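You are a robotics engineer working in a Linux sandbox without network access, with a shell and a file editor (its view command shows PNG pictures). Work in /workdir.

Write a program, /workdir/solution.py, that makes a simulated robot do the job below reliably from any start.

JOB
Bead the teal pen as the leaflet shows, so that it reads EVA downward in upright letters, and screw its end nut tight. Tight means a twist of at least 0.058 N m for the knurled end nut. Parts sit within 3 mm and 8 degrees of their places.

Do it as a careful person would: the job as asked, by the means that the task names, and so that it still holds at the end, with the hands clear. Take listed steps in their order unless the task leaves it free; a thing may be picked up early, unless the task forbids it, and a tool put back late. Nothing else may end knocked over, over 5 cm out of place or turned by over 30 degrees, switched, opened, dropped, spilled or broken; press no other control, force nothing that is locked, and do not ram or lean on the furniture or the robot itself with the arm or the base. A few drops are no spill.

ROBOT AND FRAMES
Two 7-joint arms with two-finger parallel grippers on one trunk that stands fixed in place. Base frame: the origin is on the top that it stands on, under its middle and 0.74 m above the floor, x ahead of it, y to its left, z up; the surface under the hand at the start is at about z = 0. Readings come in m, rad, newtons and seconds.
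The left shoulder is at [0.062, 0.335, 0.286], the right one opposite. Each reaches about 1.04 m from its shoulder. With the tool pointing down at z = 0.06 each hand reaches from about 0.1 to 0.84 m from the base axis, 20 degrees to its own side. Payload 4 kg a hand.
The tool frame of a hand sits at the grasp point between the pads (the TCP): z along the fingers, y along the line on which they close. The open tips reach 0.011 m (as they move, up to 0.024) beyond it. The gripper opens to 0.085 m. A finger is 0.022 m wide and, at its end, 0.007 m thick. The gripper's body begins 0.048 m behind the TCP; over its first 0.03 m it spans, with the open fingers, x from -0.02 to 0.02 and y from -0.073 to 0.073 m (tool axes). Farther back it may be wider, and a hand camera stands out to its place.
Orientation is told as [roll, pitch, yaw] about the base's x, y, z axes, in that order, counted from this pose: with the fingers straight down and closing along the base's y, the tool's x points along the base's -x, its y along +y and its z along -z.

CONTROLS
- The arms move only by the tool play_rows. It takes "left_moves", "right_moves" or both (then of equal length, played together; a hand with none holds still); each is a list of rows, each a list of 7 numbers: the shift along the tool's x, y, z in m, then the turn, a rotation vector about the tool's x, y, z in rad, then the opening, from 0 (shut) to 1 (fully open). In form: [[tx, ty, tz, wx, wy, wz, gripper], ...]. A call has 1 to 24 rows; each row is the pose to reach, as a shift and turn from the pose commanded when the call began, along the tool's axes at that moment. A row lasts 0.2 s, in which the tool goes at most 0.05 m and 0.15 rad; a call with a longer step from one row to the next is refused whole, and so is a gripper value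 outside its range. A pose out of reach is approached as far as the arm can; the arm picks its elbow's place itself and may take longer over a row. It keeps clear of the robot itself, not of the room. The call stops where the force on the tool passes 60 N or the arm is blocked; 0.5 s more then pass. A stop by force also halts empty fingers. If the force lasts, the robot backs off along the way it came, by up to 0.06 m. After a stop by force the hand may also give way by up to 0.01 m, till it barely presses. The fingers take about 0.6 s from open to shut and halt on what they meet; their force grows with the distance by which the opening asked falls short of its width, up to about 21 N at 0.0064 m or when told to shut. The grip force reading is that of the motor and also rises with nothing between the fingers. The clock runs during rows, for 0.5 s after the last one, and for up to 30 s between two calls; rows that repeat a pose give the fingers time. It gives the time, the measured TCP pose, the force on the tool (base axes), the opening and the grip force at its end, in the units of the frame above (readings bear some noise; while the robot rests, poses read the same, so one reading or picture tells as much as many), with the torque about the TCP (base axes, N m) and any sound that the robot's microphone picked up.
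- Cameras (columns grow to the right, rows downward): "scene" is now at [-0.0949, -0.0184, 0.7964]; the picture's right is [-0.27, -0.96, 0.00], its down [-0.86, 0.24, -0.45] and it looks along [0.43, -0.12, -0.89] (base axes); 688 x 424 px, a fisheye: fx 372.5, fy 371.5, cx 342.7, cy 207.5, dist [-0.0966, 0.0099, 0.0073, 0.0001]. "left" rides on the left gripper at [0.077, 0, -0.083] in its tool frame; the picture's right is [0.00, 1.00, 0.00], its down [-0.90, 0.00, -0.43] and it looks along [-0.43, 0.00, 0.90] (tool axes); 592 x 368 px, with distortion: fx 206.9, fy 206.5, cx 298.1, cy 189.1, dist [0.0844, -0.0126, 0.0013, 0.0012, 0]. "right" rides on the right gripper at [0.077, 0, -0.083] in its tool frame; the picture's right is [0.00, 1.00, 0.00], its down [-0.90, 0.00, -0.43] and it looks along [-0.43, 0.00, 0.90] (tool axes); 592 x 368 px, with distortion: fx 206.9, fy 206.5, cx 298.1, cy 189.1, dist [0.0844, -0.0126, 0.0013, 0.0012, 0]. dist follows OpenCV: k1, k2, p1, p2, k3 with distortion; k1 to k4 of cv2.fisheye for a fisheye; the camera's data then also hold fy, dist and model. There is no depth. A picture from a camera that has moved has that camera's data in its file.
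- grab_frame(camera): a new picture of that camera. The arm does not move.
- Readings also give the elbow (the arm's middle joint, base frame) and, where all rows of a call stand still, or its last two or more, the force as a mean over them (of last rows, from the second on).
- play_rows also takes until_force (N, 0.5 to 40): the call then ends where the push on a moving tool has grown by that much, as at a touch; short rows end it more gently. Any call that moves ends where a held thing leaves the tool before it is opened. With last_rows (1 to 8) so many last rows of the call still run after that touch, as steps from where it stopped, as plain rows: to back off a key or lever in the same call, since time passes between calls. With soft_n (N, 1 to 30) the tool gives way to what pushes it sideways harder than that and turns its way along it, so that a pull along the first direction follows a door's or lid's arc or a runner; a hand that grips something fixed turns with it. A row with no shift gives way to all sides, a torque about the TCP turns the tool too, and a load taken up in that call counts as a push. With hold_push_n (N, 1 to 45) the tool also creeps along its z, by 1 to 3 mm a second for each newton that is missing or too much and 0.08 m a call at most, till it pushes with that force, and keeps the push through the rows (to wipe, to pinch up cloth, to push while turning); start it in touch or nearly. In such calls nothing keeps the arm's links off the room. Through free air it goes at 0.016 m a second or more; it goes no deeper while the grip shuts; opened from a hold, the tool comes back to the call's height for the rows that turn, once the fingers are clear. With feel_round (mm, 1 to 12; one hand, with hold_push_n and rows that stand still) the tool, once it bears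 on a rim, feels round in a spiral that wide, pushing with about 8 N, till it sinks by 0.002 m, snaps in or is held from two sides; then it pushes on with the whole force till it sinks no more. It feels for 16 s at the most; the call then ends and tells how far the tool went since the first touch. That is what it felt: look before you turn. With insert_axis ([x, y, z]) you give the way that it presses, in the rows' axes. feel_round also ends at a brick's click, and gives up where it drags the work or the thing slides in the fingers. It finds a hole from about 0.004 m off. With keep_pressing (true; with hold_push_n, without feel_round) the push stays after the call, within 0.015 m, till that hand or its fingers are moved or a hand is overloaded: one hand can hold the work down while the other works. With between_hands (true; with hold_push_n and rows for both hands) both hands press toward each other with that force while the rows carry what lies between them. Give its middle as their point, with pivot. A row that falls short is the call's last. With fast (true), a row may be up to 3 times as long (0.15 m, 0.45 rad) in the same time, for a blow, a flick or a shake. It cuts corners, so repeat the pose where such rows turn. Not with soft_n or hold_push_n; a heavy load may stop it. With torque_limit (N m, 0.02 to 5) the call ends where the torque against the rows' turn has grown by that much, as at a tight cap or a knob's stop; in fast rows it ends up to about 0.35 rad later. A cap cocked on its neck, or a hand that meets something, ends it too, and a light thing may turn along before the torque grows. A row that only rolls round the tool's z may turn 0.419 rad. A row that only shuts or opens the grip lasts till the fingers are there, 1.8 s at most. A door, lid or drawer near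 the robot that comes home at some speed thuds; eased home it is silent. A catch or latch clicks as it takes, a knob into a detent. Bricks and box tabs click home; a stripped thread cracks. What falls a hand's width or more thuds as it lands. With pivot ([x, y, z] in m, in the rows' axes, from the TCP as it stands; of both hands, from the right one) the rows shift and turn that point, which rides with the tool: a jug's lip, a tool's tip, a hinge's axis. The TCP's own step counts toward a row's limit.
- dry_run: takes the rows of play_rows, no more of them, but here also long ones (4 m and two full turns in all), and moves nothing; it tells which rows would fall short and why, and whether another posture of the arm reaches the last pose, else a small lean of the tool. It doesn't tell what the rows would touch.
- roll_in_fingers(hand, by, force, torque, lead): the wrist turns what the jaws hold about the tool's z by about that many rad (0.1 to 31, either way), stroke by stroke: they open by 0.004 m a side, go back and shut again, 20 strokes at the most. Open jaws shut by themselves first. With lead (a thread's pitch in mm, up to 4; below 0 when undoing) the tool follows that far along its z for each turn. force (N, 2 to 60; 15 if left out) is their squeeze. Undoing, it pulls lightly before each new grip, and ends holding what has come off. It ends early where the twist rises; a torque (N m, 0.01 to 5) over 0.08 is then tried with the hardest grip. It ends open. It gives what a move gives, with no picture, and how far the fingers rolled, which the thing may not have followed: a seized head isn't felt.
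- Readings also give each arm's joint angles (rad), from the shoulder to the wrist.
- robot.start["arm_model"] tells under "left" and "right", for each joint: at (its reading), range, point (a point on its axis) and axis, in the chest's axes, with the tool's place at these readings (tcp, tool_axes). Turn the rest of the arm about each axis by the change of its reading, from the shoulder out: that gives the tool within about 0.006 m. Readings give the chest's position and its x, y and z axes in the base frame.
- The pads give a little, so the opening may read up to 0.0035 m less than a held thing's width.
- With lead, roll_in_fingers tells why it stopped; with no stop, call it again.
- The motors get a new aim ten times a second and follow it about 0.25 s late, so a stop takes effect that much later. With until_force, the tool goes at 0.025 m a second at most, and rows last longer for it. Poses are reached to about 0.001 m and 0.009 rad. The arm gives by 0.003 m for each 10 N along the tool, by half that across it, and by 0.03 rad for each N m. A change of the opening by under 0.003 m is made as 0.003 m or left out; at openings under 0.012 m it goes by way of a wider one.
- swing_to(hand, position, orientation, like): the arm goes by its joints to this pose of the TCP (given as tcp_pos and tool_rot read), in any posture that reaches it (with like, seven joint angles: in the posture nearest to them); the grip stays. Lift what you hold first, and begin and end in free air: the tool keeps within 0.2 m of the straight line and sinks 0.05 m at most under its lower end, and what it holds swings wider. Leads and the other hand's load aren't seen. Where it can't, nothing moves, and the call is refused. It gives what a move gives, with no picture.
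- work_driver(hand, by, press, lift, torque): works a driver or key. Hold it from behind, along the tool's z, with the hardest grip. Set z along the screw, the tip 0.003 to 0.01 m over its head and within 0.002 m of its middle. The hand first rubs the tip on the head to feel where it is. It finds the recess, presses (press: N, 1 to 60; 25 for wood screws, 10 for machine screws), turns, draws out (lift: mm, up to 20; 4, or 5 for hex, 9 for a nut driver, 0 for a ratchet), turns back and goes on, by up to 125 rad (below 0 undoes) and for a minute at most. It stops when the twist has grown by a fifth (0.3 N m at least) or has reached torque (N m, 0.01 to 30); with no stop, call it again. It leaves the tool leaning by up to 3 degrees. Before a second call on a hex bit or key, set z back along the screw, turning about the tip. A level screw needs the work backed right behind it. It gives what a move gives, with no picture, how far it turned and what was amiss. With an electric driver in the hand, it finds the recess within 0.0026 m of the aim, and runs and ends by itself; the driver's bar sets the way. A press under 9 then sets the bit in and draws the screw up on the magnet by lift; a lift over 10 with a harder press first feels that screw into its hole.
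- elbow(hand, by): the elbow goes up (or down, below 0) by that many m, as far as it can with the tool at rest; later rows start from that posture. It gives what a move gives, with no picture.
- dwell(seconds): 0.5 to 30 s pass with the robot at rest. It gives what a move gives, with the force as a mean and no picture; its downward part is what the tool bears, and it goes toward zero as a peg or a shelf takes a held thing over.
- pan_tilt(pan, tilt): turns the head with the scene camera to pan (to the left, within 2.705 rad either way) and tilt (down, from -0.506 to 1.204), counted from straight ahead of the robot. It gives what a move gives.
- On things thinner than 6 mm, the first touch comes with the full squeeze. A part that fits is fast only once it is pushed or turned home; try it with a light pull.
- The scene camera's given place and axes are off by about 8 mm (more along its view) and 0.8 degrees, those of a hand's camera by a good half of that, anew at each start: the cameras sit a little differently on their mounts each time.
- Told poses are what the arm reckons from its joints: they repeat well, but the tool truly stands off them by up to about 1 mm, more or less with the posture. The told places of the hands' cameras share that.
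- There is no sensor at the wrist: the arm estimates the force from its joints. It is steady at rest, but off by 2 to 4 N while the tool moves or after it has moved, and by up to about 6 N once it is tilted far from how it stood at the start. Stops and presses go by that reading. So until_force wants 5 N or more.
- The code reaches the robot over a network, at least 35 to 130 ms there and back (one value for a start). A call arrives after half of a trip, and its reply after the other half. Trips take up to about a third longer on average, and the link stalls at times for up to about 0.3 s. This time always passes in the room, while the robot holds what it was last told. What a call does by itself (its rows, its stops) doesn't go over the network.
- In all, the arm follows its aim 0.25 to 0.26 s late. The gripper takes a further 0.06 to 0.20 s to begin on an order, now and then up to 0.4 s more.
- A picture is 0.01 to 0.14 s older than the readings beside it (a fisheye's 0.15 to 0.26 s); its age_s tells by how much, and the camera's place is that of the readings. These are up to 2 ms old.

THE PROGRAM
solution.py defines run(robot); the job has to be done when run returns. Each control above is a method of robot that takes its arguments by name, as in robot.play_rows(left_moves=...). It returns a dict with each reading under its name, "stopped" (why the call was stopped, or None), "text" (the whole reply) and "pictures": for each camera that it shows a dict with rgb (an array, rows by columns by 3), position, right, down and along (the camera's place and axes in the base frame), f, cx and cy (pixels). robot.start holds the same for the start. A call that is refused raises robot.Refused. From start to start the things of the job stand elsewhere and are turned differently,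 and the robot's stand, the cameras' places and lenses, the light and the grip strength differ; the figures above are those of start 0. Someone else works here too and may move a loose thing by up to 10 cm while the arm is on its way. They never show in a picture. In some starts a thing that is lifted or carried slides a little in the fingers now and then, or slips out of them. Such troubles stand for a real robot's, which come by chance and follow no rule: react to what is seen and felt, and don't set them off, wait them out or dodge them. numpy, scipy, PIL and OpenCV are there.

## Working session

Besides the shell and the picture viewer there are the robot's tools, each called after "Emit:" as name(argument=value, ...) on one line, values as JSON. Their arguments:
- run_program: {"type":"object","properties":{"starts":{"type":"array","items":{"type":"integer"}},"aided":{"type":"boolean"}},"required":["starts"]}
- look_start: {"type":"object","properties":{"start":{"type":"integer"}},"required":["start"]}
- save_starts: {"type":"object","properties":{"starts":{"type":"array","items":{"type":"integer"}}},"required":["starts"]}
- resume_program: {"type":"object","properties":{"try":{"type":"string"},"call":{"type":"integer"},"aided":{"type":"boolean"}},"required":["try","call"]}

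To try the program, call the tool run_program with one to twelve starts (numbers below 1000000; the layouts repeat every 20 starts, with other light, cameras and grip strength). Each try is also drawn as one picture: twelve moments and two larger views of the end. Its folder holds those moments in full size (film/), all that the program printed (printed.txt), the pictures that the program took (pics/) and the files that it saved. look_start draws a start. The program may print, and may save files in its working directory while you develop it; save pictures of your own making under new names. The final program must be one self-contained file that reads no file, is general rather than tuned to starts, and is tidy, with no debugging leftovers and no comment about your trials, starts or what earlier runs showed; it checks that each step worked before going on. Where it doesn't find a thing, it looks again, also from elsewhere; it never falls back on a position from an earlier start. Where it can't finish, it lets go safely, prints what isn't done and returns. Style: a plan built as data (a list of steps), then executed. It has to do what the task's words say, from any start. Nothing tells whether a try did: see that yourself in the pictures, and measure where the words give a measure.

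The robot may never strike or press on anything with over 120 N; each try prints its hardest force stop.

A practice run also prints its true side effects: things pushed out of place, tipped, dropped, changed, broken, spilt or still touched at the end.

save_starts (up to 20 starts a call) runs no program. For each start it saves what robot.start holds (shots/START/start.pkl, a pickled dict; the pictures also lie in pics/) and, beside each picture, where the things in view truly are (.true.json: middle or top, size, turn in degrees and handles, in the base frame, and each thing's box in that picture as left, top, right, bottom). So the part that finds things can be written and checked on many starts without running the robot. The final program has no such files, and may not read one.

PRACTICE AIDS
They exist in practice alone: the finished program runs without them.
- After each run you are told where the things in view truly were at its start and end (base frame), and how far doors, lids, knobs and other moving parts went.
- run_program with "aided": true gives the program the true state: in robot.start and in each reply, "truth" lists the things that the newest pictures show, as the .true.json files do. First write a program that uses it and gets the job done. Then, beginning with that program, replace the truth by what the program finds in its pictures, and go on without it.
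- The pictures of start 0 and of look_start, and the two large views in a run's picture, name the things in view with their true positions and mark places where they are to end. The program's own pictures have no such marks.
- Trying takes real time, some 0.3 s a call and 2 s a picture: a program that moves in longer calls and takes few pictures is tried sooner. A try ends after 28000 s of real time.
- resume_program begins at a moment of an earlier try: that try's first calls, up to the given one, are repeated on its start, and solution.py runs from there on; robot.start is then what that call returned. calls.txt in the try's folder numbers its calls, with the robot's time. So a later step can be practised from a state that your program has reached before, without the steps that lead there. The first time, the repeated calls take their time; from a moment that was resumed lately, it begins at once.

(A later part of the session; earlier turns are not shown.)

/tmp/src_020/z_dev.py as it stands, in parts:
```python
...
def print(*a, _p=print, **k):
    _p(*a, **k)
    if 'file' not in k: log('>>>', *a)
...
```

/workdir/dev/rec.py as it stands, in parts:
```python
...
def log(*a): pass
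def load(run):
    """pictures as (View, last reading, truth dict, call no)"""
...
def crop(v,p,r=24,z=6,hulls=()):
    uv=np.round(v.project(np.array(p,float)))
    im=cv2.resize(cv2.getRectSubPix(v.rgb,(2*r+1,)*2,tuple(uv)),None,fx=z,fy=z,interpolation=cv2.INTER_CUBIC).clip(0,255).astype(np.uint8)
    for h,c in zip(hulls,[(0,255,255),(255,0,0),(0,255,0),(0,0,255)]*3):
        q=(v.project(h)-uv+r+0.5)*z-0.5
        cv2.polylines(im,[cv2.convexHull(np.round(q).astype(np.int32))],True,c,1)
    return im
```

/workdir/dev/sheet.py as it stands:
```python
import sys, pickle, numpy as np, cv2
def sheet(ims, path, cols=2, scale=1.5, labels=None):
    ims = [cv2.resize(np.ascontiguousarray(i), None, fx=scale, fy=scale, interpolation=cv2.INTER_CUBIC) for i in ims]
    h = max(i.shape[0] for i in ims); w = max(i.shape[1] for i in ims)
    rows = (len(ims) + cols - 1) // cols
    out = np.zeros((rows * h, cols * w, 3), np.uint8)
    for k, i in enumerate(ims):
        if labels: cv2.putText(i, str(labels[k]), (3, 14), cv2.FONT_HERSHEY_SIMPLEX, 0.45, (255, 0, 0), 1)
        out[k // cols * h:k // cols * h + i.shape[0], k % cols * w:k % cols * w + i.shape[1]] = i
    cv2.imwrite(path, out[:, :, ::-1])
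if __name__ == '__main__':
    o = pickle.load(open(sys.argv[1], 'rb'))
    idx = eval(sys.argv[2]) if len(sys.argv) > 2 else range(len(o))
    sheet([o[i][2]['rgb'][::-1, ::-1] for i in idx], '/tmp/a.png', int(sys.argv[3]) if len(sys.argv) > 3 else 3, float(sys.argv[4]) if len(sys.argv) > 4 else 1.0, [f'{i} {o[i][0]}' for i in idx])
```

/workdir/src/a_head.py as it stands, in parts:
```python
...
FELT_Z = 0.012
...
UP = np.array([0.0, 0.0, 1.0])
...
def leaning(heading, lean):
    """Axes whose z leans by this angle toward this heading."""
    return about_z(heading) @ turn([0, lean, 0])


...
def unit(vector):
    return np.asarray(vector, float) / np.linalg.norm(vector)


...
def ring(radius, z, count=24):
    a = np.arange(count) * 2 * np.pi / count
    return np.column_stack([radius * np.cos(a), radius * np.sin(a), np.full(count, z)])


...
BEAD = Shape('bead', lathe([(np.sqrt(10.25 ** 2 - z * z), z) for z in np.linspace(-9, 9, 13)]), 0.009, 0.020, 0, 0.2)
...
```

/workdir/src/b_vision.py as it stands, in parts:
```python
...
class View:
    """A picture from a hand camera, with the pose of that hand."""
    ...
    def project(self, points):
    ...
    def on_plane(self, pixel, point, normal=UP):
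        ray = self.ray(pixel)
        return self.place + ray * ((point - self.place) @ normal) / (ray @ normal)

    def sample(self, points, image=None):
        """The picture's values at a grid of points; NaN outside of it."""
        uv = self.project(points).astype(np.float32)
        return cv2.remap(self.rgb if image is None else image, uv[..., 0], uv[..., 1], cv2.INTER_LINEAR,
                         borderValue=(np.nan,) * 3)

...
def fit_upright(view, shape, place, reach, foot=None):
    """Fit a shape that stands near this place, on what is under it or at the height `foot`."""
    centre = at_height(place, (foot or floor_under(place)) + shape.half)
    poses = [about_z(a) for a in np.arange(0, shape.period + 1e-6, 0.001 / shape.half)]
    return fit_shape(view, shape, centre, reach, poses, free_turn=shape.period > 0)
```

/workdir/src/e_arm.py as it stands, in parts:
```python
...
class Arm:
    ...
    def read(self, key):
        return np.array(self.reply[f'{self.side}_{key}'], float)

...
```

```bash
cd /workdir && cat > /tmp/a1.py <<'E'
exec(open('/workdir/dev/rec.py').read())
P,rec=load('024_start64')
start,_=pickle.load(open('runs/024_start64/rec.pkl','rb'))
print(np.array(start['arm_model']['right']['range']).T)
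for i in list(range(14,34))+list(range(83,90))+list(range(102,116)):
    k,kw,r=rec[i]
    if k=='dry_run': print(i+1,'dry',r['text'][:330])
    elif k!='grab_frame': print(i+1,k,np.array(r['right_tcp_pos']),np.array(r['right_tool_rot']),np.array(r['right_joint angles']))
ims=[];lab=[]
for p in (17,18,19,21,23,24,25,31,33,34,35,36,37,38,39,44,45,46,51,52):
    v,last,T,c=P[p]
    key='knurled' if p<32 else 'purple'
    t=T.get(key)
    if t is None: continue
    print(p,np.array(t['centre'])*1e3,t.get('yaw'),t.get('tilt'),{k:t[k] for k in t if k not in('centre','yaw','tilt','name','box','size')})
    ims.append(crop(v,t['centre'],40,3));lab.append(str(p))
sheet(ims,'/tmp/s.png',5,1,lab)
E
python3 /tmp/a1.py
```

```text
[[-3.05 -2.2  -3.05  0.03 -3.05 -2.04 -3.05]
 [ 3.05  2.2   3.05  2.53  3.05  2.04  3.05]]
16 play_rows [ 0.39 -0.02  0.27] [0. 0. 0.] [ 0.44  0.41 -0.47  1.51  0.19  1.26  2.21]
18 dry every row is in reach
19 play_rows [ 0.43 -0.15  0.23] [ 0.    0.   -0.71] [ 0.26  0.33 -0.25  1.75  0.09  1.07  1.9 ]
20 play_rows [ 0.43 -0.15  0.22] [ 0.   -0.56 -0.71] [ 0.74  0.32 -0.16  1.94  0.73  1.04  1.11]
21 play_rows [ 0.43 -0.15  0.07] [ 0.   -0.56 -0.71] [ 0.83  0.63 -0.05  2.1   1.03  0.7   0.66]
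23 play_rows [ 0.42 -0.15  0.23] [ 0.   -0.56 -0.71] [ 0.72  0.32 -0.18  1.94  0.73  1.04  1.11]
24 play_rows [ 0.43 -0.15  0.23] [ 0.   -0.01 -0.71] [ 0.26  0.33 -0.24  1.75  0.09  1.07  1.89]
25 play_rows [ 0.39 -0.02  0.27] [-0.   -0.   -0.01] [ 0.45  0.41 -0.46  1.51  0.19  1.27  2.21]
27 dry right hand would fall short: row 7, 8, 9, 10, 11 (row 7: joint 6, 7 at its end (1 is at the shoulder); short by 0.003 m and 0.977 rad; another posture of the arm reaches the last pose)
28 play_rows [ 0.39 -0.02  0.27] [-0. -0.  0.] [ 0.45  0.41 -0.46  1.51  0.19  1.27  2.21]
30 dry right hand would fall short: row 6, 7, 8, 9, 10, 11 (row 6: joint 6, 7 at its end (1 is at the shoulder); short by 0.003 m and 0.925 rad; another posture of the arm reaches the last pose)
31 play_rows [ 0.39 -0.02  0.27] [-0. -0.  0.] [ 0.45  0.41 -0.46  1.51  0.19  1.27  2.21]
33 dry right hand would fall short: row 6, 7, 8, 9, 10, 11 (row 6: joint 6, 7 at its end (1 is at the shoulder); short by 0.003 m and 0.925 rad; another posture of the arm reaches the last pose)
34 play_rows [ 0.39 -0.02  0.27] [-0. -0.  0.] [ 0.45  0.41 -0.46  1.51  0.19  1.26  2.21]
85 play_rows [0.3  0.19 0.23] [ 0.    0.   -1.83] [ 1.08  0.69 -0.09  1.12  0.06  1.33  0.14]
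86 dry every row is in reach
87 play_rows [0.31 0.17 0.22] [-0.  -0.   2.1] [ 1.34  0.69  0.46  1.18 -0.29  1.33 -1.94]
88 play_rows [0.31 0.17 0.23] [ 0.   -0.56  2.11] [ 0.97  0.56  0.24  1.54 -0.79  1.06 -1.41]
89 play_rows [0.31 0.18 0.08] [ 0.   -0.56  2.11] [ 0.89  0.79  0.11  1.68 -0.97  0.78 -1.1 ]
103 play_rows [0.35 0.08 0.25] [ 0.    0.   -2.11] [ 0.93  0.5  -0.03  1.4   0.02  1.25  0.07]
104 play_rows [ 0.39 -0.02  0.27] [-0.    0.    0.01] [ 0.43  0.41 -0.49  1.51  0.2   1.27  2.21]
106 dry right hand would fall short: row 6, 7, 8, 9, 10, 11, 12 (row 6: joint 6, 7 at its end (1 is at the shoulder); short by 0.006 m and 1.326 rad; another posture of the arm reaches the last pose)
107 dry every row is in reach
108 play_rows [0.31 0.2  0.23] [ 0.    0.   -1.08] [ 1.03  0.72 -0.2   1.08  0.14  1.35  0.84]
109 play_rows [0.31 0.2  0.07] [-0.   -0.   -1.08] [ 1.03  0.88 -0.19  1.3   0.18  0.99  0.81]
111 play_rows [0.31 0.19 0.23] [ 0.    0.   -1.08] [ 1.02  0.72 -0.23  1.08  0.15  1.35  0.83]
112 dry every row is in reach
113 play_rows [0.32 0.19 0.22] [-0.    0.    2.68] [ 1.28  0.72  0.36  1.11 -0.24  1.36 -1.42]
114 play_rows [0.32 0.19 0.22] [ 0.   -0.56  2.67] [ 0.9   0.8   0.16  1.07 -0.64  1.5  -1.13]
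115 play_rows [0.32 0.19 0.07] [ 0.   -0.56  2.68] [ 0.89  0.98  0.12  1.22 -0.68  1.22 -0.95]
17 [304. 187.  19.] 29.0 90 {'foot_top_z': [0.01, 0.027]}
18 [304. 187.  19.] 29.0 90 {'foot_top_z': [0.01, 0.027]}
19 [304. 187.  19.] 29.0 90 {'foot_top_z': [0.01, 0.027]}
21 [304. 187.  19.] 29.0 90 {'foot_top_z': [0.01, 0.027]}
23 [306. 195.  19.] 63.0 90 {'foot_top_z': [0.01, 0.027]}
24 [306. 195.  19.] 63.0 90 {'foot_top_z': [0.01, 0.027]}
25 [306. 195.  19.] 63.0 90 {'foot_top_z': [0.01, 0.027]}
31 [ 336. -171.   19.] -136.0 90 {'foot_top_z': [0.01, 0.027]}
33 [308. 126.  22.] -138.0 83 {'foot_top_z': [0.007, 0.036]}
34 [308. 126.  22.] -138.0 83 {'foot_top_z': [0.007, 0.036]}
35 [308. 126.  22.] -138.0 83 {'foot_top_z': [0.007, 0.036]}
36 [308. 126.  22.] -138.0 83 {'foot_top_z': [0.007, 0.036]}
37 [308. 126.  22.] -138.0 83 {'foot_top_z': [0.007, 0.036]}
38 [308. 126.  22.] -138.0 83 {'foot_top_z': [0.007, 0.036]}
39 [308. 126.  22.] -138.0 83 {'foot_top_z': [0.007, 0.036]}
44 [308. 126.  22.] -138.0 83 {'foot_top_z': [0.007, 0.036]}
45 [308. 126.  22.] -138.0 83 {'foot_top_z': [0.007, 0.036]}
46 [308. 126.  22.] -138.0 83 {'foot_top_z': [0.007, 0.036]}
51 [308. 126.  22.] -138.0 83 {'foot_top_z': [0.007, 0.036]}
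52 [308. 126.  22.] -138.0 83 {'foot_top_z': [0.007, 0.036]}
```

View /tmp/s.png

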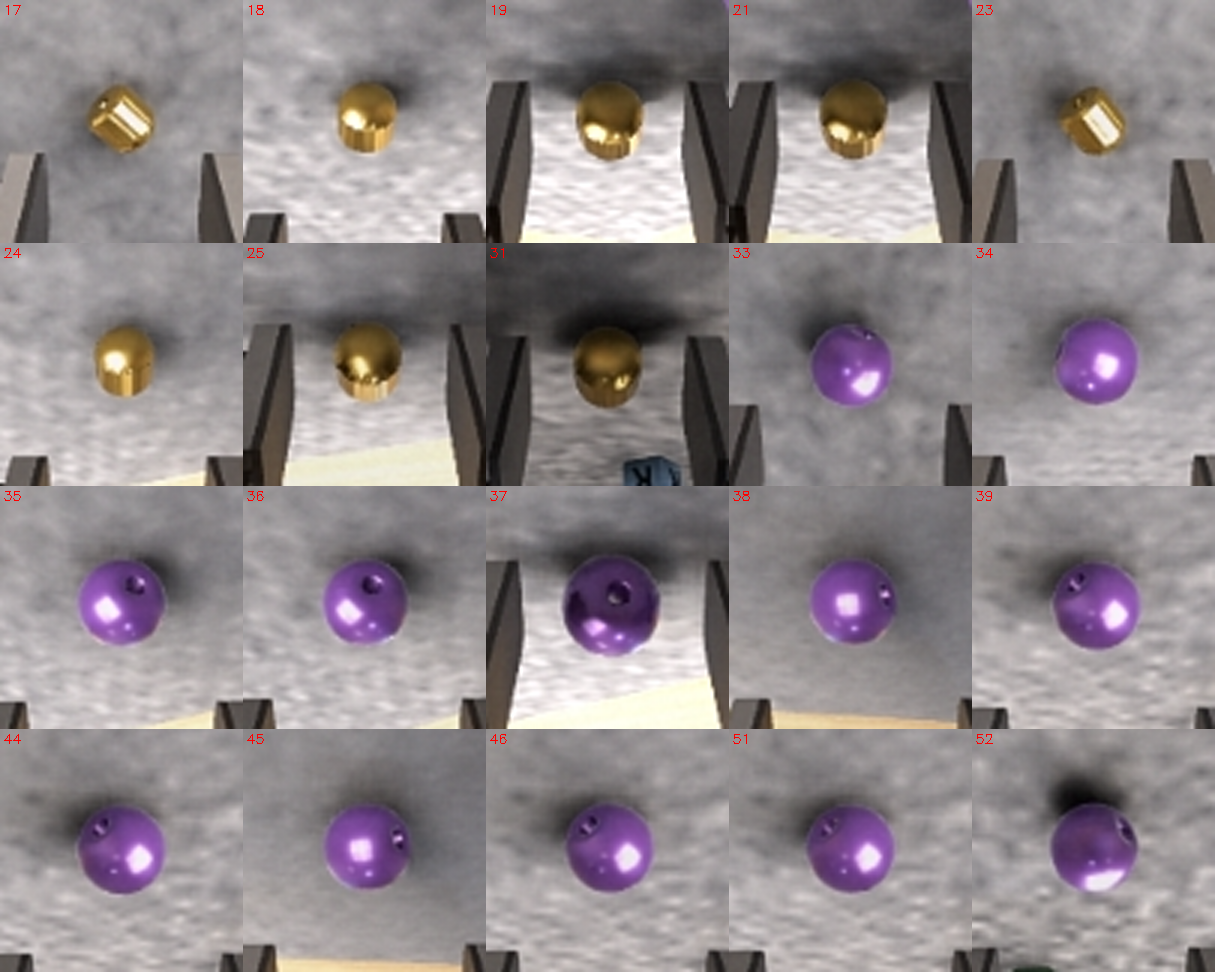

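```bash
cd /workdir && for s in 53 77; do echo == $s; grep -v -e ' block ' -e ' letter ' -e ' stock ' -e ' at \[' runs/024_start$s/log.txt | awk '/STAND/{f=1} f' | cut -c1-130 | grep -v ' hole ' | sed -n 1,75p; done
```

```text
== 53
c105 p18 t182 STAND end nut
c111 p20 t194 nut 2.106 2.236
c111 p20 t194 close 2.236 misfit 0.6003 moved [0.32 -1.53] [-142.62 90.00]
c116 p20 t200 grasp end nut [-2.49 -0.20 0.00 0.03 0.00 0.00] [0.2329 0.0678 0.0189]
c117 p21 t200 nut 2.06 2.043
c117 p21 t200 close 2.043 misfit 1.359 moved [0.234 0.1162] [-140.54 90.00]
c120 p22 t203 nut 1.947 1.991
c120 p22 t203 close 1.991 misfit 6.557 moved [-0.3053 0.0362] [-141.33 90.00]
c121 p22 t205 shut 0.0136 [1.90 -2.10 1.00]
c127 p22 t215 set down [0.3072 0.0483 0.0392] [-3.66 -0.20 0.00 0.03 0.00 0.00]
c139 p23 t235 grasp end nut [-0.54 -0.56 0.00 0.03 0.00 1.31] [0.304 0.0494 0.0195]
c140 p24 t235 nut 2.1 2.159
c140 p24 t235 close 2.159 misfit 1.365 moved [0.2788 0.5392] [150.00 90.00]
c143 p25 t238 nut 1.908 2.119
c143 p25 t238 close 2.119 misfit 0.1571 moved [-0.81 -0.05] [150.40 90.00]
c144 p25 t240 shut 0.0136 [0.70 -1.90 2.40]
c145 p25 t242    ! ['stopped in row 6 (right hand): the held thing left the tool; the commanded pose is now the measured one']
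c145 p25 t242 >>> fetch: the right arm was stopped: the held thing left the tool
c154 p27 t254 nut 2.228 2.236
c154 p27 t254 close 2.236 misfit 3.485 moved [0.93 -0.37] [105.76 90.00]
c158 p27 t258 grasp end nut [-1.82 0.00 -0.01 0.04 0.00 0.00] [0.3356 0.0618 0.0189]
c159 p28 t258 nut 2.212 2.205
c159 p28 t258 close 2.205 misfit 2.927 moved [0.2772 0.2925] [104.42 90.00]
c162 p29 t261 nut 2.097 2.25
c162 p29 t261 close 2.25 misfit 4.072 moved [-0.2788 -0.0168] [110.88 90.00]
c163 p29 t263 shut 0.0168 [1.20 0.10 2.20]
c167 p29 t272 set down [0.3649 -0.2247 0.0376] [-1.57 0.00 -0.01 0.04 0.00 0.00]
c177 p30 t288 grasp end nut [-0.94 -0.56 0.00 0.03 0.00 1.31] [0.3657 -0.2226 0.0195]
c178 p31 t288 nut 1.904 2.221
c178 p31 t288 close 2.221 misfit 6.098 moved [-0.81 2.67] [94.34 90.00]
c183 p31 t295 grasp end nut [-1.50 0.00 0.00 0.03 0.00 0.00] [0.3649 -0.2199 0.0189]
c184 p32 t295 nut 2.339 2.312
c184 p32 t295 close 2.312 misfit 7.978 moved [0.74 -1.09] [94.25 90.00]
c187 p33 t298 nut 2.257 2.265
c187 p33 t298 close 2.265 misfit 7.874 moved [0.81 0.20] [88.04 90.00]
c188 p33 t300 shut 0.0136 [1.80 -0.60 0.90]
c192 p33 t309 set down [0.3039 0.0502 0.038] [-0.5212 0 0 0.032 0 0]
c202 p34 t323 grasp end nut [-0.63 -0.56 0.00 0.03 0.00 1.31] [0.3036 0.0502 0.0195]
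c203 p35 t323 nut 2.036 2.14
c203 p35 t323 close 2.14 misfit 1.086 moved [0.0783 0.4031] [150.33 90.00]
c206 p36 t326 nut 1.915 2.13
c206 p36 t326 close 2.13 misfit 0.3188 moved [0.1707 0.2249] [150.29 90.00]
c207 p36 t328 shut 0.0136 [2.30 -0.30 2.30]
c213 p36 t339 set down [0.3035 0.0943 0.0394] [-1.57 0.75 0.00 0.03 0.00 1.31]
c224 p38 t358 nut 2.133 1.972
c224 p38 t358 close 2.133 misfit 2.989 moved [1.09 -0.26] [-0 0]
c228 p38 t364 grasp end nut [-0.52 0.00 0.00 0.03 1.00 0.00] [0.3027 0.1082 0.0195]
c229 p39 t364 nut 2.078 1.914
c229 p39 t364 close 2.078 misfit 1.365 moved [-0.26 0.81] [-0 0]
c232 p40 t367 nut 2.132 2.047
c232 p40 t367 close 2.132 misfit 2.223 moved [0.6113 -0.271] [-0 0]
c233 p40 t369 shut 0.0136 [2.30 0.00 1.70]
c235 p41 t372 held 2.271 [0.00 0.86 -0.06] 0.0136
c238 p41 t377 set down [0.4231 0.1122 0.0385] [-1.31 0.00 0.00 0.03 1.00 0.00]
c242 p41 t384 STAND purple bead
c247 p42 t392 grasp purple bead [-0.52 0.00 0.00 0.04 1.00 0.00] [0.3336 0.1715 0.021]
c248 p43 t392 close 2.09 misfit 0.963 moved [-0.4276 -0.2172] [-118.20 90.00]
c252 p43 t397 grasp purple bead [-0.5236 0 0 0.038 0 0] [0.3332 0.1712 0.022]
c253 p44 t397 close 2.086 misfit 0.5868 moved [0.0497 0.11] [-118.20 90.00]
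c256 p45 t400 close 2.17 misfit 1.766 moved [-0.2454 0.1962] [-118.20 90.00]
c257 p45 t402 shut 0.0197 [0.50 -0.90 1.10]
c261 p45 t412 set down [0.3045 0.0508 0.0382] [-2.62 0.00 0.00 0.04 0.00 0.00]
c271 p46 t431 grasp purple bead [-1.01 -0.56 0.00 0.04 0.00 1.31] [0.3044 0.0502 0.021]
c272 p47 t431 close 1.944 misfit 0.1601 moved [-1.04 1.04] [-146.57 90.00]
c278 p47 t442 grasp purple bead [-2.56 -0.56 0.00 0.04 0.00 1.31] [0.3034 0.0512 0.022]
c279 p48 t442 close 2.005 misfit 0.6605 moved [0.81 -1.63] [16.00 92.00]
c285 p48 t450 grasp purple bead [-2.86 -0.56 0.00 0.04 0.00 1.31] [0.3042 0.0496 0.022]
c286 p49 t450 close 2.004 misfit 0.5682 moved [-0.1698 0.0308] [16.00 96.00]
c289 p50 t454 close 2.14 misfit 2.429 moved [0.1966 -0.2719] [20.00 92.00]
c290 p50 t456 shut 0.0191 [0.00 0.50 1.10]
c294 p50 t465    ! ['heard: thud', 'stopped in row 16 (right hand): the held thing left the tool; the commanded pose is now the me
c294 p50 t465 >>> fetch: the right arm was stopped: the held thing left the tool
c300 p51 t474 grasp purple bead [-0.52 0.00 0.00 0.04 1.00 0.00] [0.3073 0.1205 0.021]
c301 p52 t474 close 2.14 misfit 0.5244 moved [-0.3399 -0.18] [-117.78 90.00]
c306 p52 t483 grasp purple bead [-2.06 -0.56 0.00 0.04 0.00 1.31] [0.307 0.1203 0.022]
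== 77
c87 p15 t142 STAND end nut
c93 p17 t152 nut 1.924 2.045
c93 p17 t152 close 2.045 misfit 4.274 moved [-1.66 0.84] [-171.15 90.00]
c97 p17 t158 grasp end nut [-2.99 0.00 0.00 0.03 0.00 0.00] [0.4228 -0.0416 0.0189]
c98 p18 t158 nut 2.146 2.107
c98 p18 t158 close 2.107 misfit 1.242 moved [0.1757 0.2008] [-167.43 90.00]
c101 p19 t161 nut 2.131 2.127
c101 p19 t161 close 2.127 misfit 2.191 moved [0.0649 0.165] [-165.75 90.00]
c102 p19 t162 shut 0.0136 [0.70 1.80 -0.60]
c106 p19 t170 set down [0.3049 -0.1017 0.0375] [-4.19 0.00 0.00 0.03 0.00 0.00]
c117 p20 t191 grasp end nut [-1.02 -0.56 0.00 0.03 0.00 1.31] [0.306 -0.1033 0.0195]
c118 p21 t191 nut 1.969 2.039
c118 p21 t191 close 2.039 misfit 2.241 moved [-0.03 1.69] [120.36 90.00]
c121 p22 t194 nut 1.926 2.091
c121 p22 t194 close 2.091 misfit 7.346 moved [-0.97 1.13] [120.37 90.00]
c122 p22 t196 shut 0.0136 [0.60 2.20 -1.30]
c128 p22 t208 set down [0.4088 -0.0455 0.0386] [-2.88 0.75 0.00 0.03 0.00 1.31]
c140 p24 t228 nut 2.068 1.755
c140 p24 t228 close 2.068 misfit 1.622 moved [0.03 1.27] [-0 0]
c144 p24 t234 grasp end nut [-0.52 0.00 0.00 0.03 1.00 0.00] [0.4228 -0.0419 0.0195]
c145 p25 t234 nut 2.052 1.78
c145 p25 t234 close 2.052 misfit 0.9723 moved [-0.0628 -0.1588] [-0 0]
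c148 p26 t237 nut 2.075 2.026
c148 p26 t237 close 2.075 misfit 2.843 moved [0.2705 0.0817] [-0 0]
c149 p26 t239 shut 0.0136 [0.3 0 -0.2]
c151 p27 t241 held 2.155 [0.00 0.01 1.45] 0.0136
c154 p27 t247 set down [0.3943 -0.0714 0.0377] [-2.09 0.00 0.00 0.03 1.00 0.00]
c158 p27 t253 STAND purple bead
c163 p28 t261 grasp purple bead [-0.52 0.00 0.00 0.04 1.00 0.00] [0.3342 -0.1363 0.021]
c164 p29 t261 close 1.95 misfit 0.3473 moved [-0.47 0.78] [-119.96 90.00]
c169 p29 t269 grasp purple bead [-2.09 -0.56 0.00 0.04 0.00 1.31] [0.3337 -0.1355 0.022]
c170 p30 t269 close 1.865 misfit 0.3659 moved [0.77 0.97] [149.61 90.00]
c176 p30 t278 grasp purple bead [-0.53 -0.56 0.00 0.04 0.00 1.31] [0.3345 -0.1346 0.022]
c177 p31 t278 close 1.88 misfit 0.4604 moved [-1.54 -0.57] [-121.03 90.00]
c184 p31 t288 grasp purple bead [-2.11 -0.56 0.00 0.04 0.00 1.31] [0.3329 -0.1351 0.022]
c185 p32 t288 close 1.855 misfit 0.3979 moved [1.89 0.97] [149.00 90.00]
c191 p32 t297 grasp purple bead [-0.54 -0.56 0.00 0.04 0.00 1.31] [0.3348 -0.1342 0.022]
c192 p33 t297 close 1.827 misfit 0.2004 moved [-1.09 -1.30] [-121.68 90.00]
c199 p33 t307 grasp purple bead [-2.12 -0.56 0.00 0.04 0.00 1.31] [0.3337 -0.1355 0.022]
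c200 p34 t307 close 1.897 misfit 0.0727 moved [0.58 1.24] [147.74 90.00]
c200 p34 t307 >>> fetch: the fingers did not get round the purple bead
c208 p35 t320 grasp purple bead [-0.56 -0.56 0.00 0.04 0.00 1.31] [0.3345 -0.1367 0.021]
c209 p36 t320 close 1.86 misfit 0.04992 moved [-0.66 1.33] [-121.75 90.00]
c216 p36 t330 grasp purple bead [-2.12 -0.56 0.00 0.04 0.00 1.31] [0.3338 -0.1353 0.022]
c217 p37 t330 close 1.917 misfit 0.2247 moved [0.73 0.60] [148.08 90.00]
c223 p37 t339 grasp purple bead [-0.56 -0.56 0.00 0.04 0.00 1.31] [0.3346 -0.1348 0.022]
c224 p38 t339 close 1.817 misfit 0.4663 moved [-0.85 -0.77] [-122.37 90.00]
c231 p38 t349 grasp purple bead [-2.14 -0.56 0.00 0.04 0.00 1.31] [0.3337 -0.1355 0.022]
c232 p39 t349 close 1.886 misfit 0.4691 moved [0.72 0.83] [147.27 90.00]
c238 p39 t358 grasp purple bead [-0.57 -0.56 0.00 0.04 0.00 1.31] [0.3344 -0.1347 0.022]
c239 p40 t358 close 1.831 misfit 0.158 moved [-0.64 -0.71] [-123.45 90.00]
c245 p40 t368 grasp purple bead [-2.15 -0.56 0.00 0.04 0.00 1.31] [0.3338 -0.1354 0.022]
c246 p41 t368 close 1.902 misfit 0.1979 moved [1.07 1.20] [146.42 90.00]
c246 p41 t368 >>> fetch: the fingers did not get round the purple bead
c254 p42 t380 grasp purple bead [-0.59 -0.56 0.00 0.04 0.00 1.31] [0.3341 -0.1367 0.021]
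c255 p43 t380 close 1.874 misfit 0.4344 moved [-0.34 1.50] [-123.02 90.00]
c261 p43 t389 grasp purple bead [-2.15 -0.56 0.00 0.04 0.00 1.31] [0.3337 -0.1352 0.022]
c262 p44 t389 close 1.87 misfit 0.4248 moved [0.86 0.86] [146.65 90.00]
c268 p44 t398 grasp purple bead [-0.58 -0.56 0.00 0.04 0.00 1.31] [0.3346 -0.1343 0.022]
c269 p45 t398 close 1.822 misfit 0.1657 moved [-1.21 -0.61] [-124.28 90.00]
c275 p45 t408 grasp purple bead [-2.17 -0.56 0.00 0.04 0.00 1.31] [0.3334 -0.1349 0.022]
c276 p46 t408 close 1.863 misfit 0.167 moved [1.15 0.64] [145.59 90.00]
c282 p46 t417 grasp purple bead [-0.60 -0.56 0.00 0.04 0.00 1.31] [0.3345 -0.1343 0.022]
c283 p47 t417 close 1.833 misfit 0.3823 moved [-1.18 -0.75] [-125.15 90.00]
c289 p47 t426 grasp purple bead [-2.18 -0.56 0.00 0.04 0.00 1.31] [0.3334 -0.1351 0.022]
c290 p48 t426 close 1.872 misfit 0.2969 moved [1.56 0.68] [144.53 90.00]
c290 p48 t426 >>> fetch: the fingers did not get round the purple bead
c292 p48 t429 STAND white E cube
c297 p49 t437 grasp white E cube [0.00 0.00 0.00 0.03 1.00 0.00] [0.4661 0.1165 0.02]
c298 p50 t437 close 2.516 misfit 0.7718 moved [-1.55 0.45] [86.46 0.00]
c301 p51 t440 close 2.733 misfit 1.556 moved [0.6277 -0.0468] [86.95 0.00]
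c302 p51 t441 shut 0.0161 [1.00 -0.10 -0.10]
c304 p52 t444 held 3.242 [-0 -0.2793 -0.0155] 0.0161
c307 p52 t450 set down [0.4246 -0.0413 0.0379] [-2.09 0.00 0.00 0.03 1.00 0.00]
c311 p52 t457 STAND yellow A cube
```

```bash
cd /workdir && cat > /tmp/mkbead.py <<'E'
exec(open('/workdir/dev/rec.py').read())
import os
data=[]
for run in sorted(os.listdir('runs')):
    if run[:3]<'018' or not os.path.exists(f'runs/{run}/rec.pkl'): continue
    try: P,rec=load(run)
    except Exception as e: print(run,e); continue
    n=0
    for i,(v,last,T,c) in enumerate(P):
        t=T.get('purple')
        if t is None: continue
        p=np.array(t['centre'])
        if p[2]>0.03: continue
        d=np.linalg.norm(v.place-p)
        if d>0.19 or np.linalg.norm((p-v.tool_place)@v.tool_axes[:,:2])>0.04: continue
        if v.opening<0.024: continue
        v.rgb=v.rgb.astype(np.uint8)
        data.append((run,i,v.__dict__,p,t.get('yaw'),t.get('tilt',0) or 0)); n+=1
    print(run,n,end='; ')
pickle.dump(data,open('/tmp/beads.pkl','wb'))
print(len(data),sum(d[5]>20 for d in data))
E
python3 /tmp/mkbead.py
cat > /tmp/b2.py <<'E'
exec(open('/workdir/dev/rec.py').read())
data=pickle.load(open('/tmp/beads.pkl','rb'))
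ims=[];lab=[]
for k,(run,i,d,p,yaw,tilt) in enumerate(data):
    v=View.__new__(View); v.__dict__=dict(d); v.rgb=v.rgb.astype(np.float32)
    if tilt>20 and k%2==0 or k%9==0:
        ims.append(crop(v,p,24,2.5 and 3));lab.append(f'{k} {tilt}')
sheet(ims[:80],'/tmp/s.png',10,1,lab[:80])
E
python3 /tmp/b2.py
```

```text
018_start61 2; 018_start64 2; 018_start66 2; 018_start68 8; 018_start72 8; 018_start75 6; 018_start77 4; 018_start78 0; 019_start61 0; 020_start64 2; 020_start68 26; 020_start72 2; 020_start75 0; 020_start78 4; 021_start68 0; 021_start75 0; 021_start78 0; 022_start61 15; 022_start64 5; 022_start66 16; 022_start77 17; 023_start53 12; 023_start61 13; 023_start64 14; 023_start72 22; 023_start77 12; 023_start78 7; 024_start53 18; 024_start61 16; 024_start64 26; 024_start72 14; 024_start77 21; 294 192
```

View /tmp/s.png

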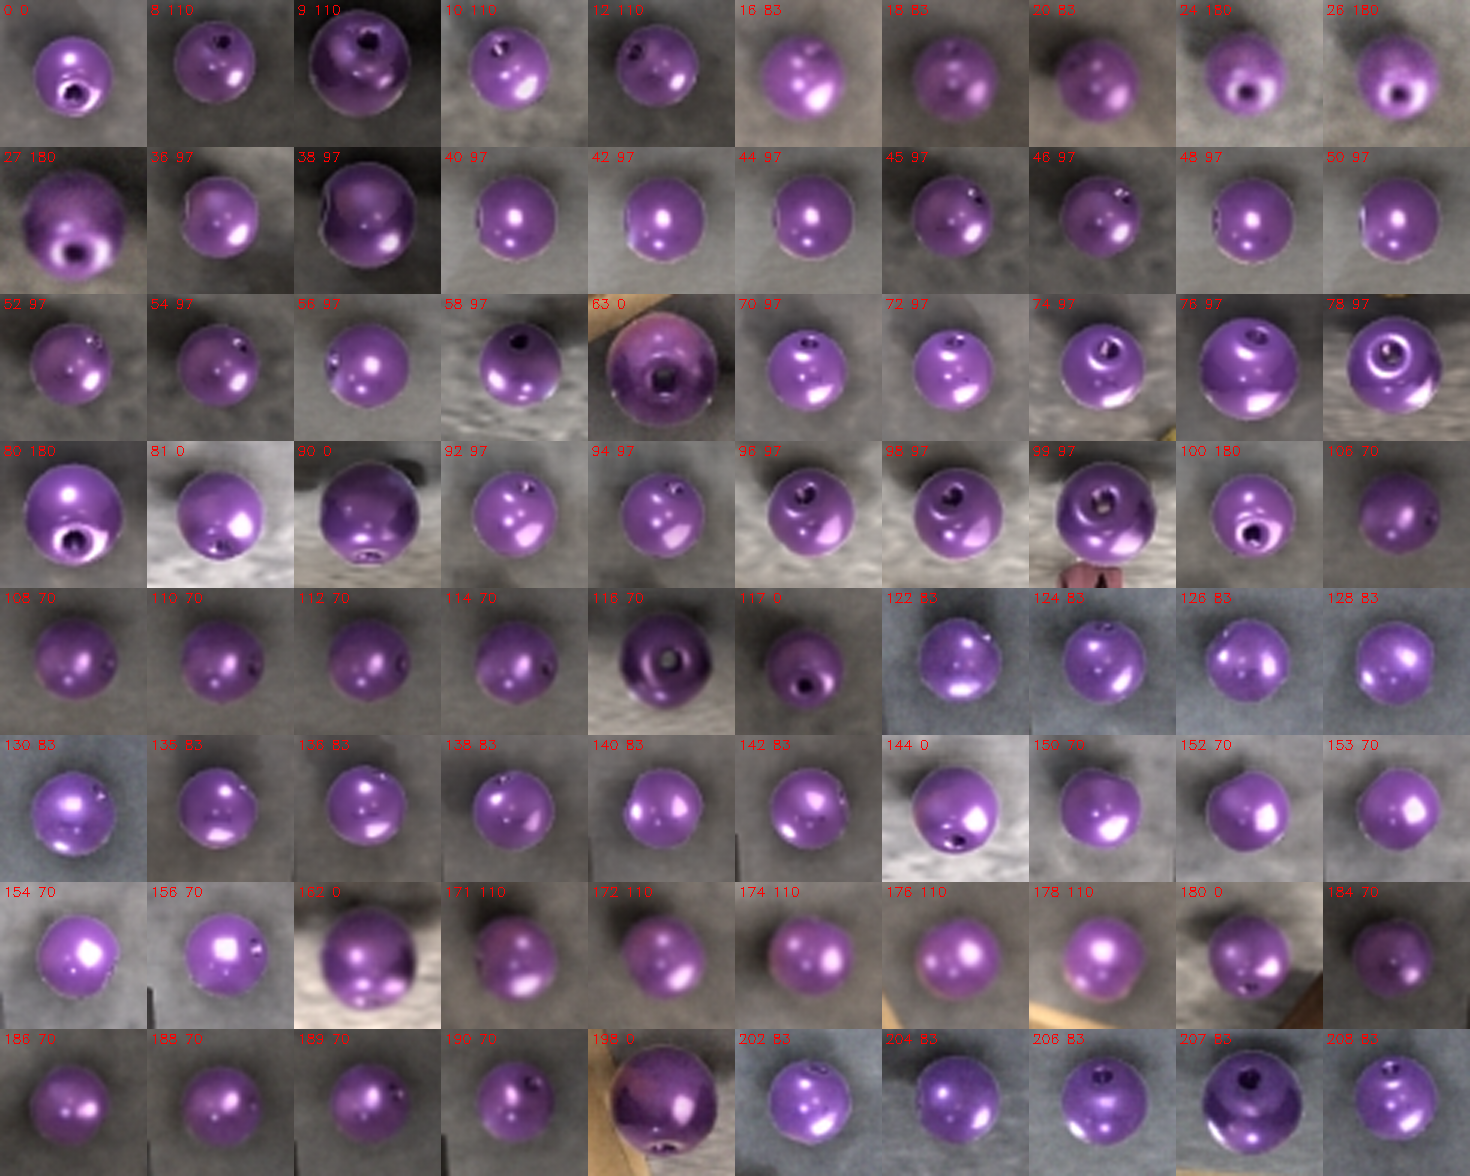

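```bash
cd /workdir && cat > /tmp/b3.py <<'E'
exec(open('/workdir/dev/rec.py').read())
data=pickle.load(open('/tmp/beads.pkl','rb'))
out=[]
for k,(run,i,d,p,yaw,tilt) in enumerate(data):
    v=View.__new__(View); v.__dict__=dict(d); v.rgb=v.rgb.astype(np.float32)
    fit=fit_upright(v,BEAD,p,0.006)
    axis=leaning(np.radians(yaw-90),np.radians(tilt))[:,2]
    out.append((fit.centre,axis,fit.score))
pickle.dump(out,open('/tmp/beadfits.pkl','wb'))
ims=[];lab=[]
for k,(run,i,d,p,yaw,tilt) in enumerate(data):
    v=View.__new__(View); v.__dict__=dict(d); v.rgb=v.rgb.astype(np.float32)
    if tilt>20 and k%2==0 or k%9==0:
        r=v.rgb; ch=(r[...,0]+r[...,2])/2-r[...,1]
        v.rgb=np.dstack([ch*3]*3)
        ims.append(crop(v,p,24,3));lab.append(f'{k} {tilt}')
sheet(ims[:80],'/tmp/s.png',10,1,lab[:80])
E
python3 /tmp/b3.py
```

```text
(no output)
```

View /tmp/s.png

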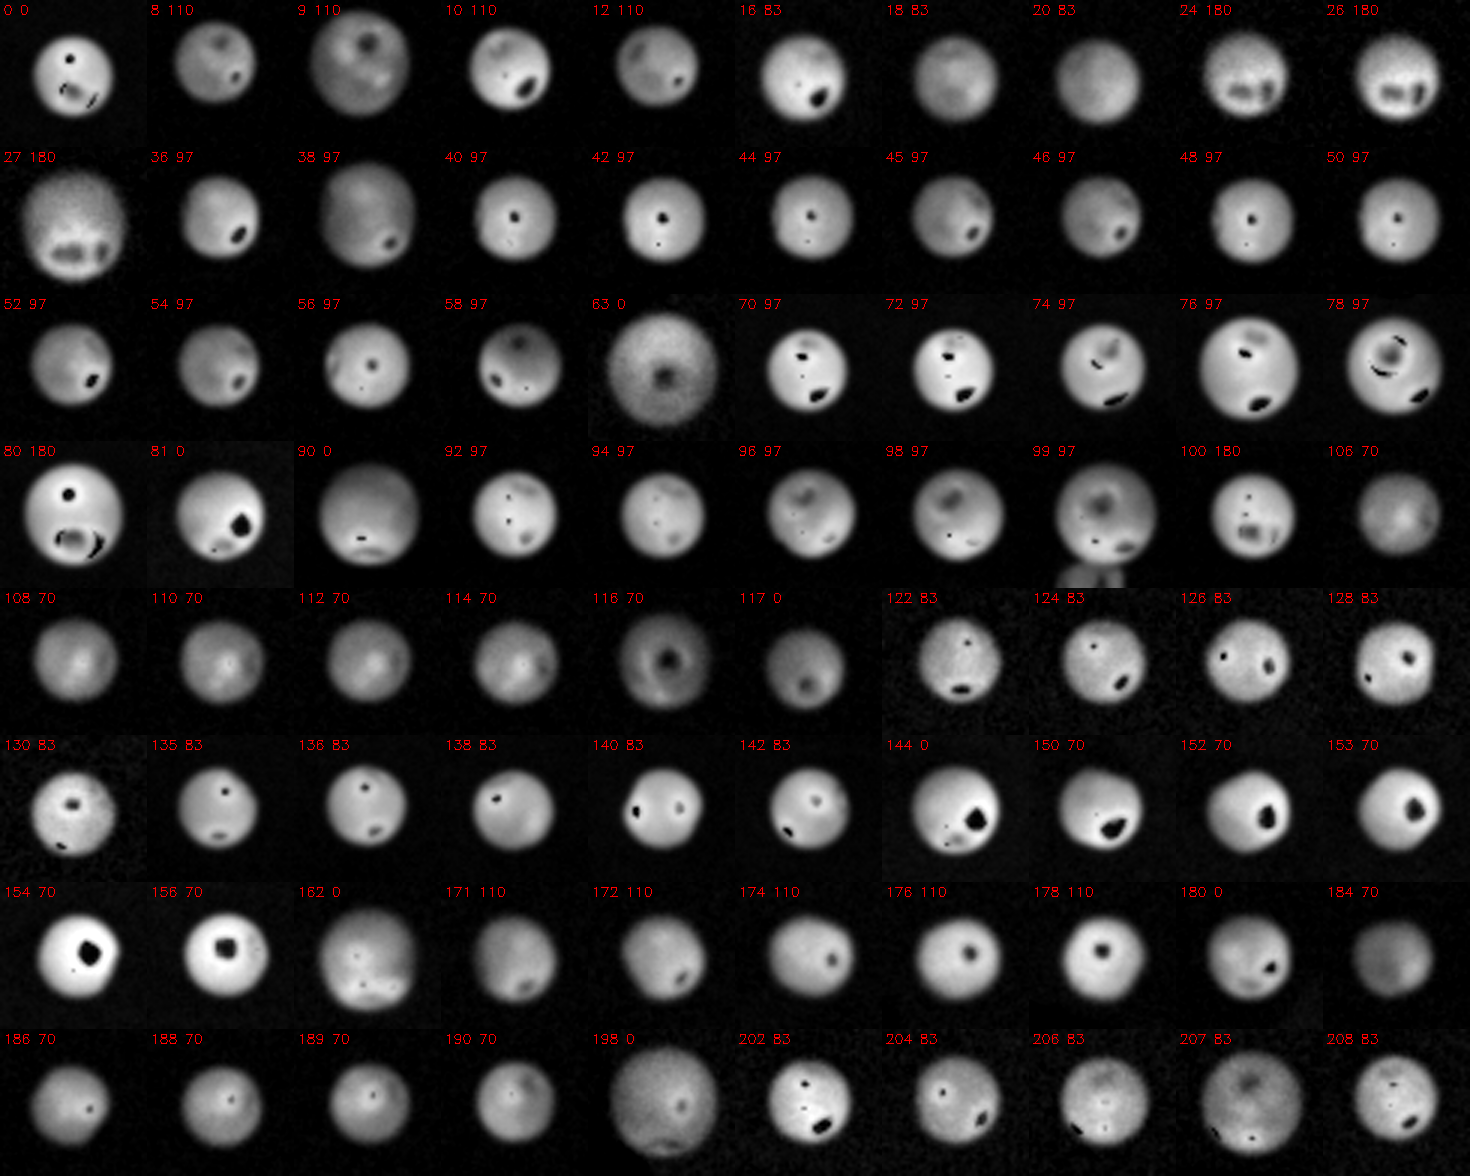

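```bash
cd /workdir && cat > /tmp/b4.py <<'E'
exec(open('/workdir/dev/rec.py').read())
data=pickle.load(open('/tmp/beads.pkl','rb')); fits=pickle.load(open('/tmp/beadfits.pkl','rb'))
ALL=np.array([leaning(heading, lean) for lean in np.radians(np.arange(0, 121, 4))
                      for heading in np.linspace(0, 2 * np.pi, int(90 * np.sin(lean)) + 1, endpoint=False)])
def det(v,centre,kind):
    b=np.log(v.rgb.max(2)+10).astype(np.float32)
    poses=ALL[ALL[:,:,2]@unit(v.place-centre)>0.3]
    if kind==0:
        probes = np.vstack([ring(0.0007, BEAD.half, 4), ring(0.0033, BEAD.half, 10)])
        x=v.sample(centre+probes@poses.transpose(0,2,1),b)
        c=np.sort(x[:,4:],1)[:,1:4].mean(1)-x[:,:4].mean(1)
    else:
        r,n,ro,lo,hi=kind
        probes=np.vstack([ring(0.0005,BEAD.half,4),ring(r,BEAD.half,8),ring(ro,BEAD.half,12)])
        x=v.sample(centre+probes@poses.transpose(0,2,1),b)
        c=np.sort(x[:,12:],1)[:,lo:hi].mean(1)-np.sort(x[:,:12],1)[:,:n].mean(1)
    c=np.nan_to_num(c)
    return poses[c.argmax()][:,2],c.max()
kinds=[0,(0.0013,6,0.0033,0,3),(0.0013,6,0.0033,1,4),(0.0013,8,0.0033,0,3),(0.0015,6,0.0033,0,3),(0.0015,4,0.0033,0,3),(0.0013,6,0.0030,0,3),(0.0013,6,0.0037,0,3),(0.0013,6,0.0033,0,2),(0.0013,4,0.0033,0,2)]
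res={k:[] for k in kinds}
for (run,i,d,p,yaw,tilt),(c,axis,score) in zip(data,fits):
    v=View.__new__(View); v.__dict__=dict(d); v.rgb=v.rgb.astype(np.float32)
    if 20<tilt<160: c=v.on_plane(v.project(c),(FELT_Z+0.01)*UP)
    s=unit(v.place-c); face=np.degrees(np.arccos(abs(axis@s)))
    for k in kinds:
        a,con=det(v,c,k); res[k].append((face,con,np.degrees(np.arccos(min(1,abs(a@axis)))),20<tilt<160))
for k in kinds:
    r=np.array(res[k]); good=r[:,2]<16
    bad=np.sort(r[~good,1])[::-1]
    print(k,'worst false',bad[:6])
    for lying in (1,0):
        print('   ',' '.join(f"{lo}:{((r[:,3]==lying)&(r[:,0]>=lo)&(r[:,0]<lo+10)&good&(r[:,1]>max(bad[2],0.1))).sum()}/{((r[:,3]==lying)&(r[:,0]>=lo)&(r[:,0]<lo+10)).sum()}" for lo in range(0,90,10)))
pickle.dump(res,open('/tmp/b4.pkl','wb'))
E
python3 /tmp/b4.py
```

```text
0 worst false [1.25 0.95 0.81 0.77 0.76 0.71]
    0:0/0 10:2/4 20:2/7 30:0/11 40:0/16 50:0/48 60:0/32 70:0/34 80:0/30
    0:0/0 10:1/2 20:14/14 30:27/27 40:1/1 50:0/38 60:0/22 70:0/8 80:0/0
(0.0013, 6, 0.0033, 0, 3) worst false [1.2  0.91 0.83 0.77 0.71 0.7 ]
    0:0/0 10:2/4 20:2/7 30:0/11 40:0/16 50:0/48 60:0/32 70:0/34 80:0/30
    0:0/0 10:1/2 20:13/14 30:26/27 40:1/1 50:0/38 60:0/22 70:0/8 80:0/0
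(0.0013, 6, 0.0033, 1, 4) worst false [1.25 0.96 0.87 0.8  0.78 0.72]
    0:0/0 10:2/4 20:2/7 30:0/11 40:0/16 50:0/48 60:0/32 70:0/34 80:0/30
    0:0/0 10:1/2 20:13/14 30:25/27 40:1/1 50:0/38 60:0/22 70:0/8 80:0/0
(0.0013, 8, 0.0033, 0, 3) worst false [1.12 0.87 0.74 0.72 0.66 0.62]
    0:0/0 10:2/4 20:2/7 30:0/11 40:0/16 50:0/48 60:0/32 70:0/34 80:0/30
    0:0/0 10:1/2 20:14/14 30:27/27 40:1/1 50:0/38 60:0/22 70:0/8 80:0/0
(0.0015, 6, 0.0033, 0, 3) worst false [1.17 0.9  0.79 0.75 0.69 0.65]
    0:0/0 10:2/4 20:2/7 30:0/11 40:0/16 50:0/48 60:0/32 70:0/34 80:0/30
    0:0/0 10:1/2 20:14/14 30:26/27 40:1/1 50:0/38 60:0/22 70:0/8 80:0/0
(0.0015, 4, 0.0033, 0, 3) worst false [1.27 0.94 0.87 0.82 0.76 0.72]
    0:0/0 10:1/4 20:2/7 30:0/11 40:0/16 50:0/48 60:0/32 70:0/34 80:0/30
    0:0/0 10:0/2 20:14/14 30:26/27 40:1/1 50:0/38 60:0/22 70:0/8 80:0/0
(0.0013, 6, 0.003, 0, 3) worst false [1.14 0.86 0.77 0.75 0.71 0.64]
    0:0/0 10:2/4 20:3/7 30:0/11 40:0/16 50:0/48 60:0/32 70:0/34 80:0/30
    0:0/0 10:1/2 20:14/14 30:26/27 40:1/1 50:0/38 60:0/22 70:0/8 80:0/0
(0.0013, 6, 0.0037, 0, 3) worst false [1.27 0.97 0.85 0.81 0.77 0.77]
    0:0/0 10:1/4 20:1/7 30:0/11 40:0/16 50:0/48 60:0/32 70:0/34 80:0/30
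    0:0/0 10:1/2 20:14/14 30:26/27 40:1/1 50:0/38 60:0/22 70:0/8 80:0/0
(0.0013, 6, 0.0033, 0, 2) worst false [1.19 0.89 0.79 0.76 0.7  0.68]
    0:0/0 10:2/4 20:2/7 30:0/11 40:0/16 50:0/48 60:0/32 70:0/34 80:0/30
    0:0/0 10:1/2 20:14/14 30:26/27 40:1/1 50:0/38 60:0/22 70:0/8 80:0/0
(0.0013, 4, 0.0033, 0, 2) worst false [1.27 0.93 0.85 0.8  0.73 0.73]
    0:0/0 10:1/4 20:2/7 30:0/11 40:0/16 50:0/48 60:0/32 70:0/34 80:0/30
    0:0/0 10:1/2 20:14/14 30:26/27 40:1/1 50:0/38 60:0/22 70:0/8 80:0/0
```

```bash
cd /workdir && cat > /tmp/b5.py <<'E'
import pickle,numpy as np
np.set_printoptions(suppress=True,linewidth=200,precision=2)
res=pickle.load(open('/tmp/b4.pkl','rb')); data=pickle.load(open('/tmp/beads.pkl','rb'))
r=np.array(res[(0.0013, 6, 0.0033, 0, 3)])
for k in np.argsort(-r[:,1]):
    if r[k,2]>16 and r[k,1]>0.12: print(k,data[k][0],data[k][1],data[k][4:],r[k])
E
python3 /tmp/b5.py | head -50
```

```text
9 018_start68 69 (88.0, 110) [37.05  1.2  37.    1.  ]
207 024_start53 50 (95.0, 83) [19.2   0.91 17.47  1.  ]
98 022_start66 32 (-136.0, 97) [41.01  0.83 25.35  1.  ]
8 018_start68 68 (88.0, 110) [42.92  0.77 37.36  1.  ]
213 024_start53 57 (54.0, 83) [49.22  0.71 25.86  1.  ]
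74 022_start61 55 (40.0, 97) [37.26  0.7  18.36  1.  ]
229 024_start61 38 (-112.0, 83) [42.76  0.67 17.96  1.  ]
78 022_start61 61 (35.0, 97) [18.76  0.66 16.66  1.  ]
271 024_start72 43 (-94.0, 97) [39.98  0.65 29.27  1.  ]
96 022_start66 30 (-136.0, 97) [44.09  0.64 26.35  1.  ]
71 022_start61 51 (40.0, 97) [37.37  0.61 18.36  1.  ]
97 022_start66 31 (-136.0, 97) [31.98  0.61 17.01  1.  ]
238 024_start64 36 (-138.0, 83) [42.7   0.58 21.21  1.  ]
228 024_start61 37 (-112.0, 83) [48.18  0.57 17.09  1.  ]
191 023_start77 41 (-57.0, 70) [83.36  0.52 55.59  1.  ]
12 018_start68 108 (143.0, 110) [69.25  0.51 38.86  1.  ]
237 024_start64 35 (-138.0, 83) [45.64  0.43 21.21  1.  ]
205 024_start53 48 (95.0, 83) [39.07  0.43 17.47  1.  ]
214 024_start53 58 (54.0, 83) [31.33  0.41 26.06  1.  ]
70 022_start61 50 (40.0, 97) [56.7   0.4  22.97  1.  ]
116 022_start77 51 (-55.0, 70) [50.07  0.38 65.7   1.  ]
210 024_start53 54 (54.0, 83) [29.89  0.37 20.59  1.  ]
13 018_start68 109 (143.0, 110) [70.31  0.37 45.33  1.  ]
45 020_start68 74 (-158.0, 97) [71.96  0.37 25.08  1.  ]
76 022_start61 58 (40.0, 97) [52.99  0.37 19.49  1.  ]
10 018_start68 75 (118.0, 110) [56.3   0.36 49.93  1.  ]
275 024_start77 22 (-58.0, 70) [84.49  0.34 54.96  1.  ]
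162 023_start72 41 (85.0, 0) [69.97  0.34 76.    0.  ]
95 022_start66 28 (-136.0, 97) [61.32  0.34 30.52  1.  ]
272 024_start72 44 (-94.0, 97) [33.91  0.34 26.6   1.  ]
206 024_start53 49 (95.0, 83) [30.27  0.34 17.01  1.  ]
54 020_start68 86 (-158.0, 97) [72.16  0.33 23.11  1.  ]
73 022_start61 54 (40.0, 97) [56.85  0.33 18.36  1.  ]
115 022_start77 50 (-55.0, 70) [64.79  0.33 51.62  1.  ]
160 023_start72 39 (85.0, 0) [70.07  0.32 76.    0.  ]
211 024_start53 55 (54.0, 83) [36.56  0.32 23.82  1.  ]
93 022_start66 26 (-136.0, 97) [61.28  0.32 30.52  1.  ]
145 023_start64 50 (-121.0, 0) [67.28  0.32 72.    0.  ]
19 018_start72 56 (84.0, 83) [62.91  0.31 33.97  1.  ]
269 024_start72 40 (-104.0, 97) [70.87  0.3  84.38  1.  ]
75 022_start61 57 (40.0, 97) [57.43  0.29 22.97  1.  ]
168 023_start72 48 (48.0, 0) [70.28  0.29 80.    0.  ]
11 018_start68 76 (118.0, 110) [54.49  0.29 38.99  1.  ]
17 018_start72 45 (57.0, 83) [59.69  0.29 36.56  1.  ]
166 023_start72 46 (48.0, 0) [70.51  0.28 80.    0.  ]
90 022_start66 15 (156.0, 0) [67.61  0.28 80.    0.  ]
190 023_start77 40 (-57.0, 70) [79.58  0.28 55.59  1.  ]
247 024_start64 46 (-138.0, 83) [44.14  0.27 24.84  1.  ]
88 022_start66 13 (156.0, 0) [67.65  0.27 80.    0.  ]
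114 022_start77 49 (-55.0, 70) [56.98  0.27 65.66  1.  ]
```

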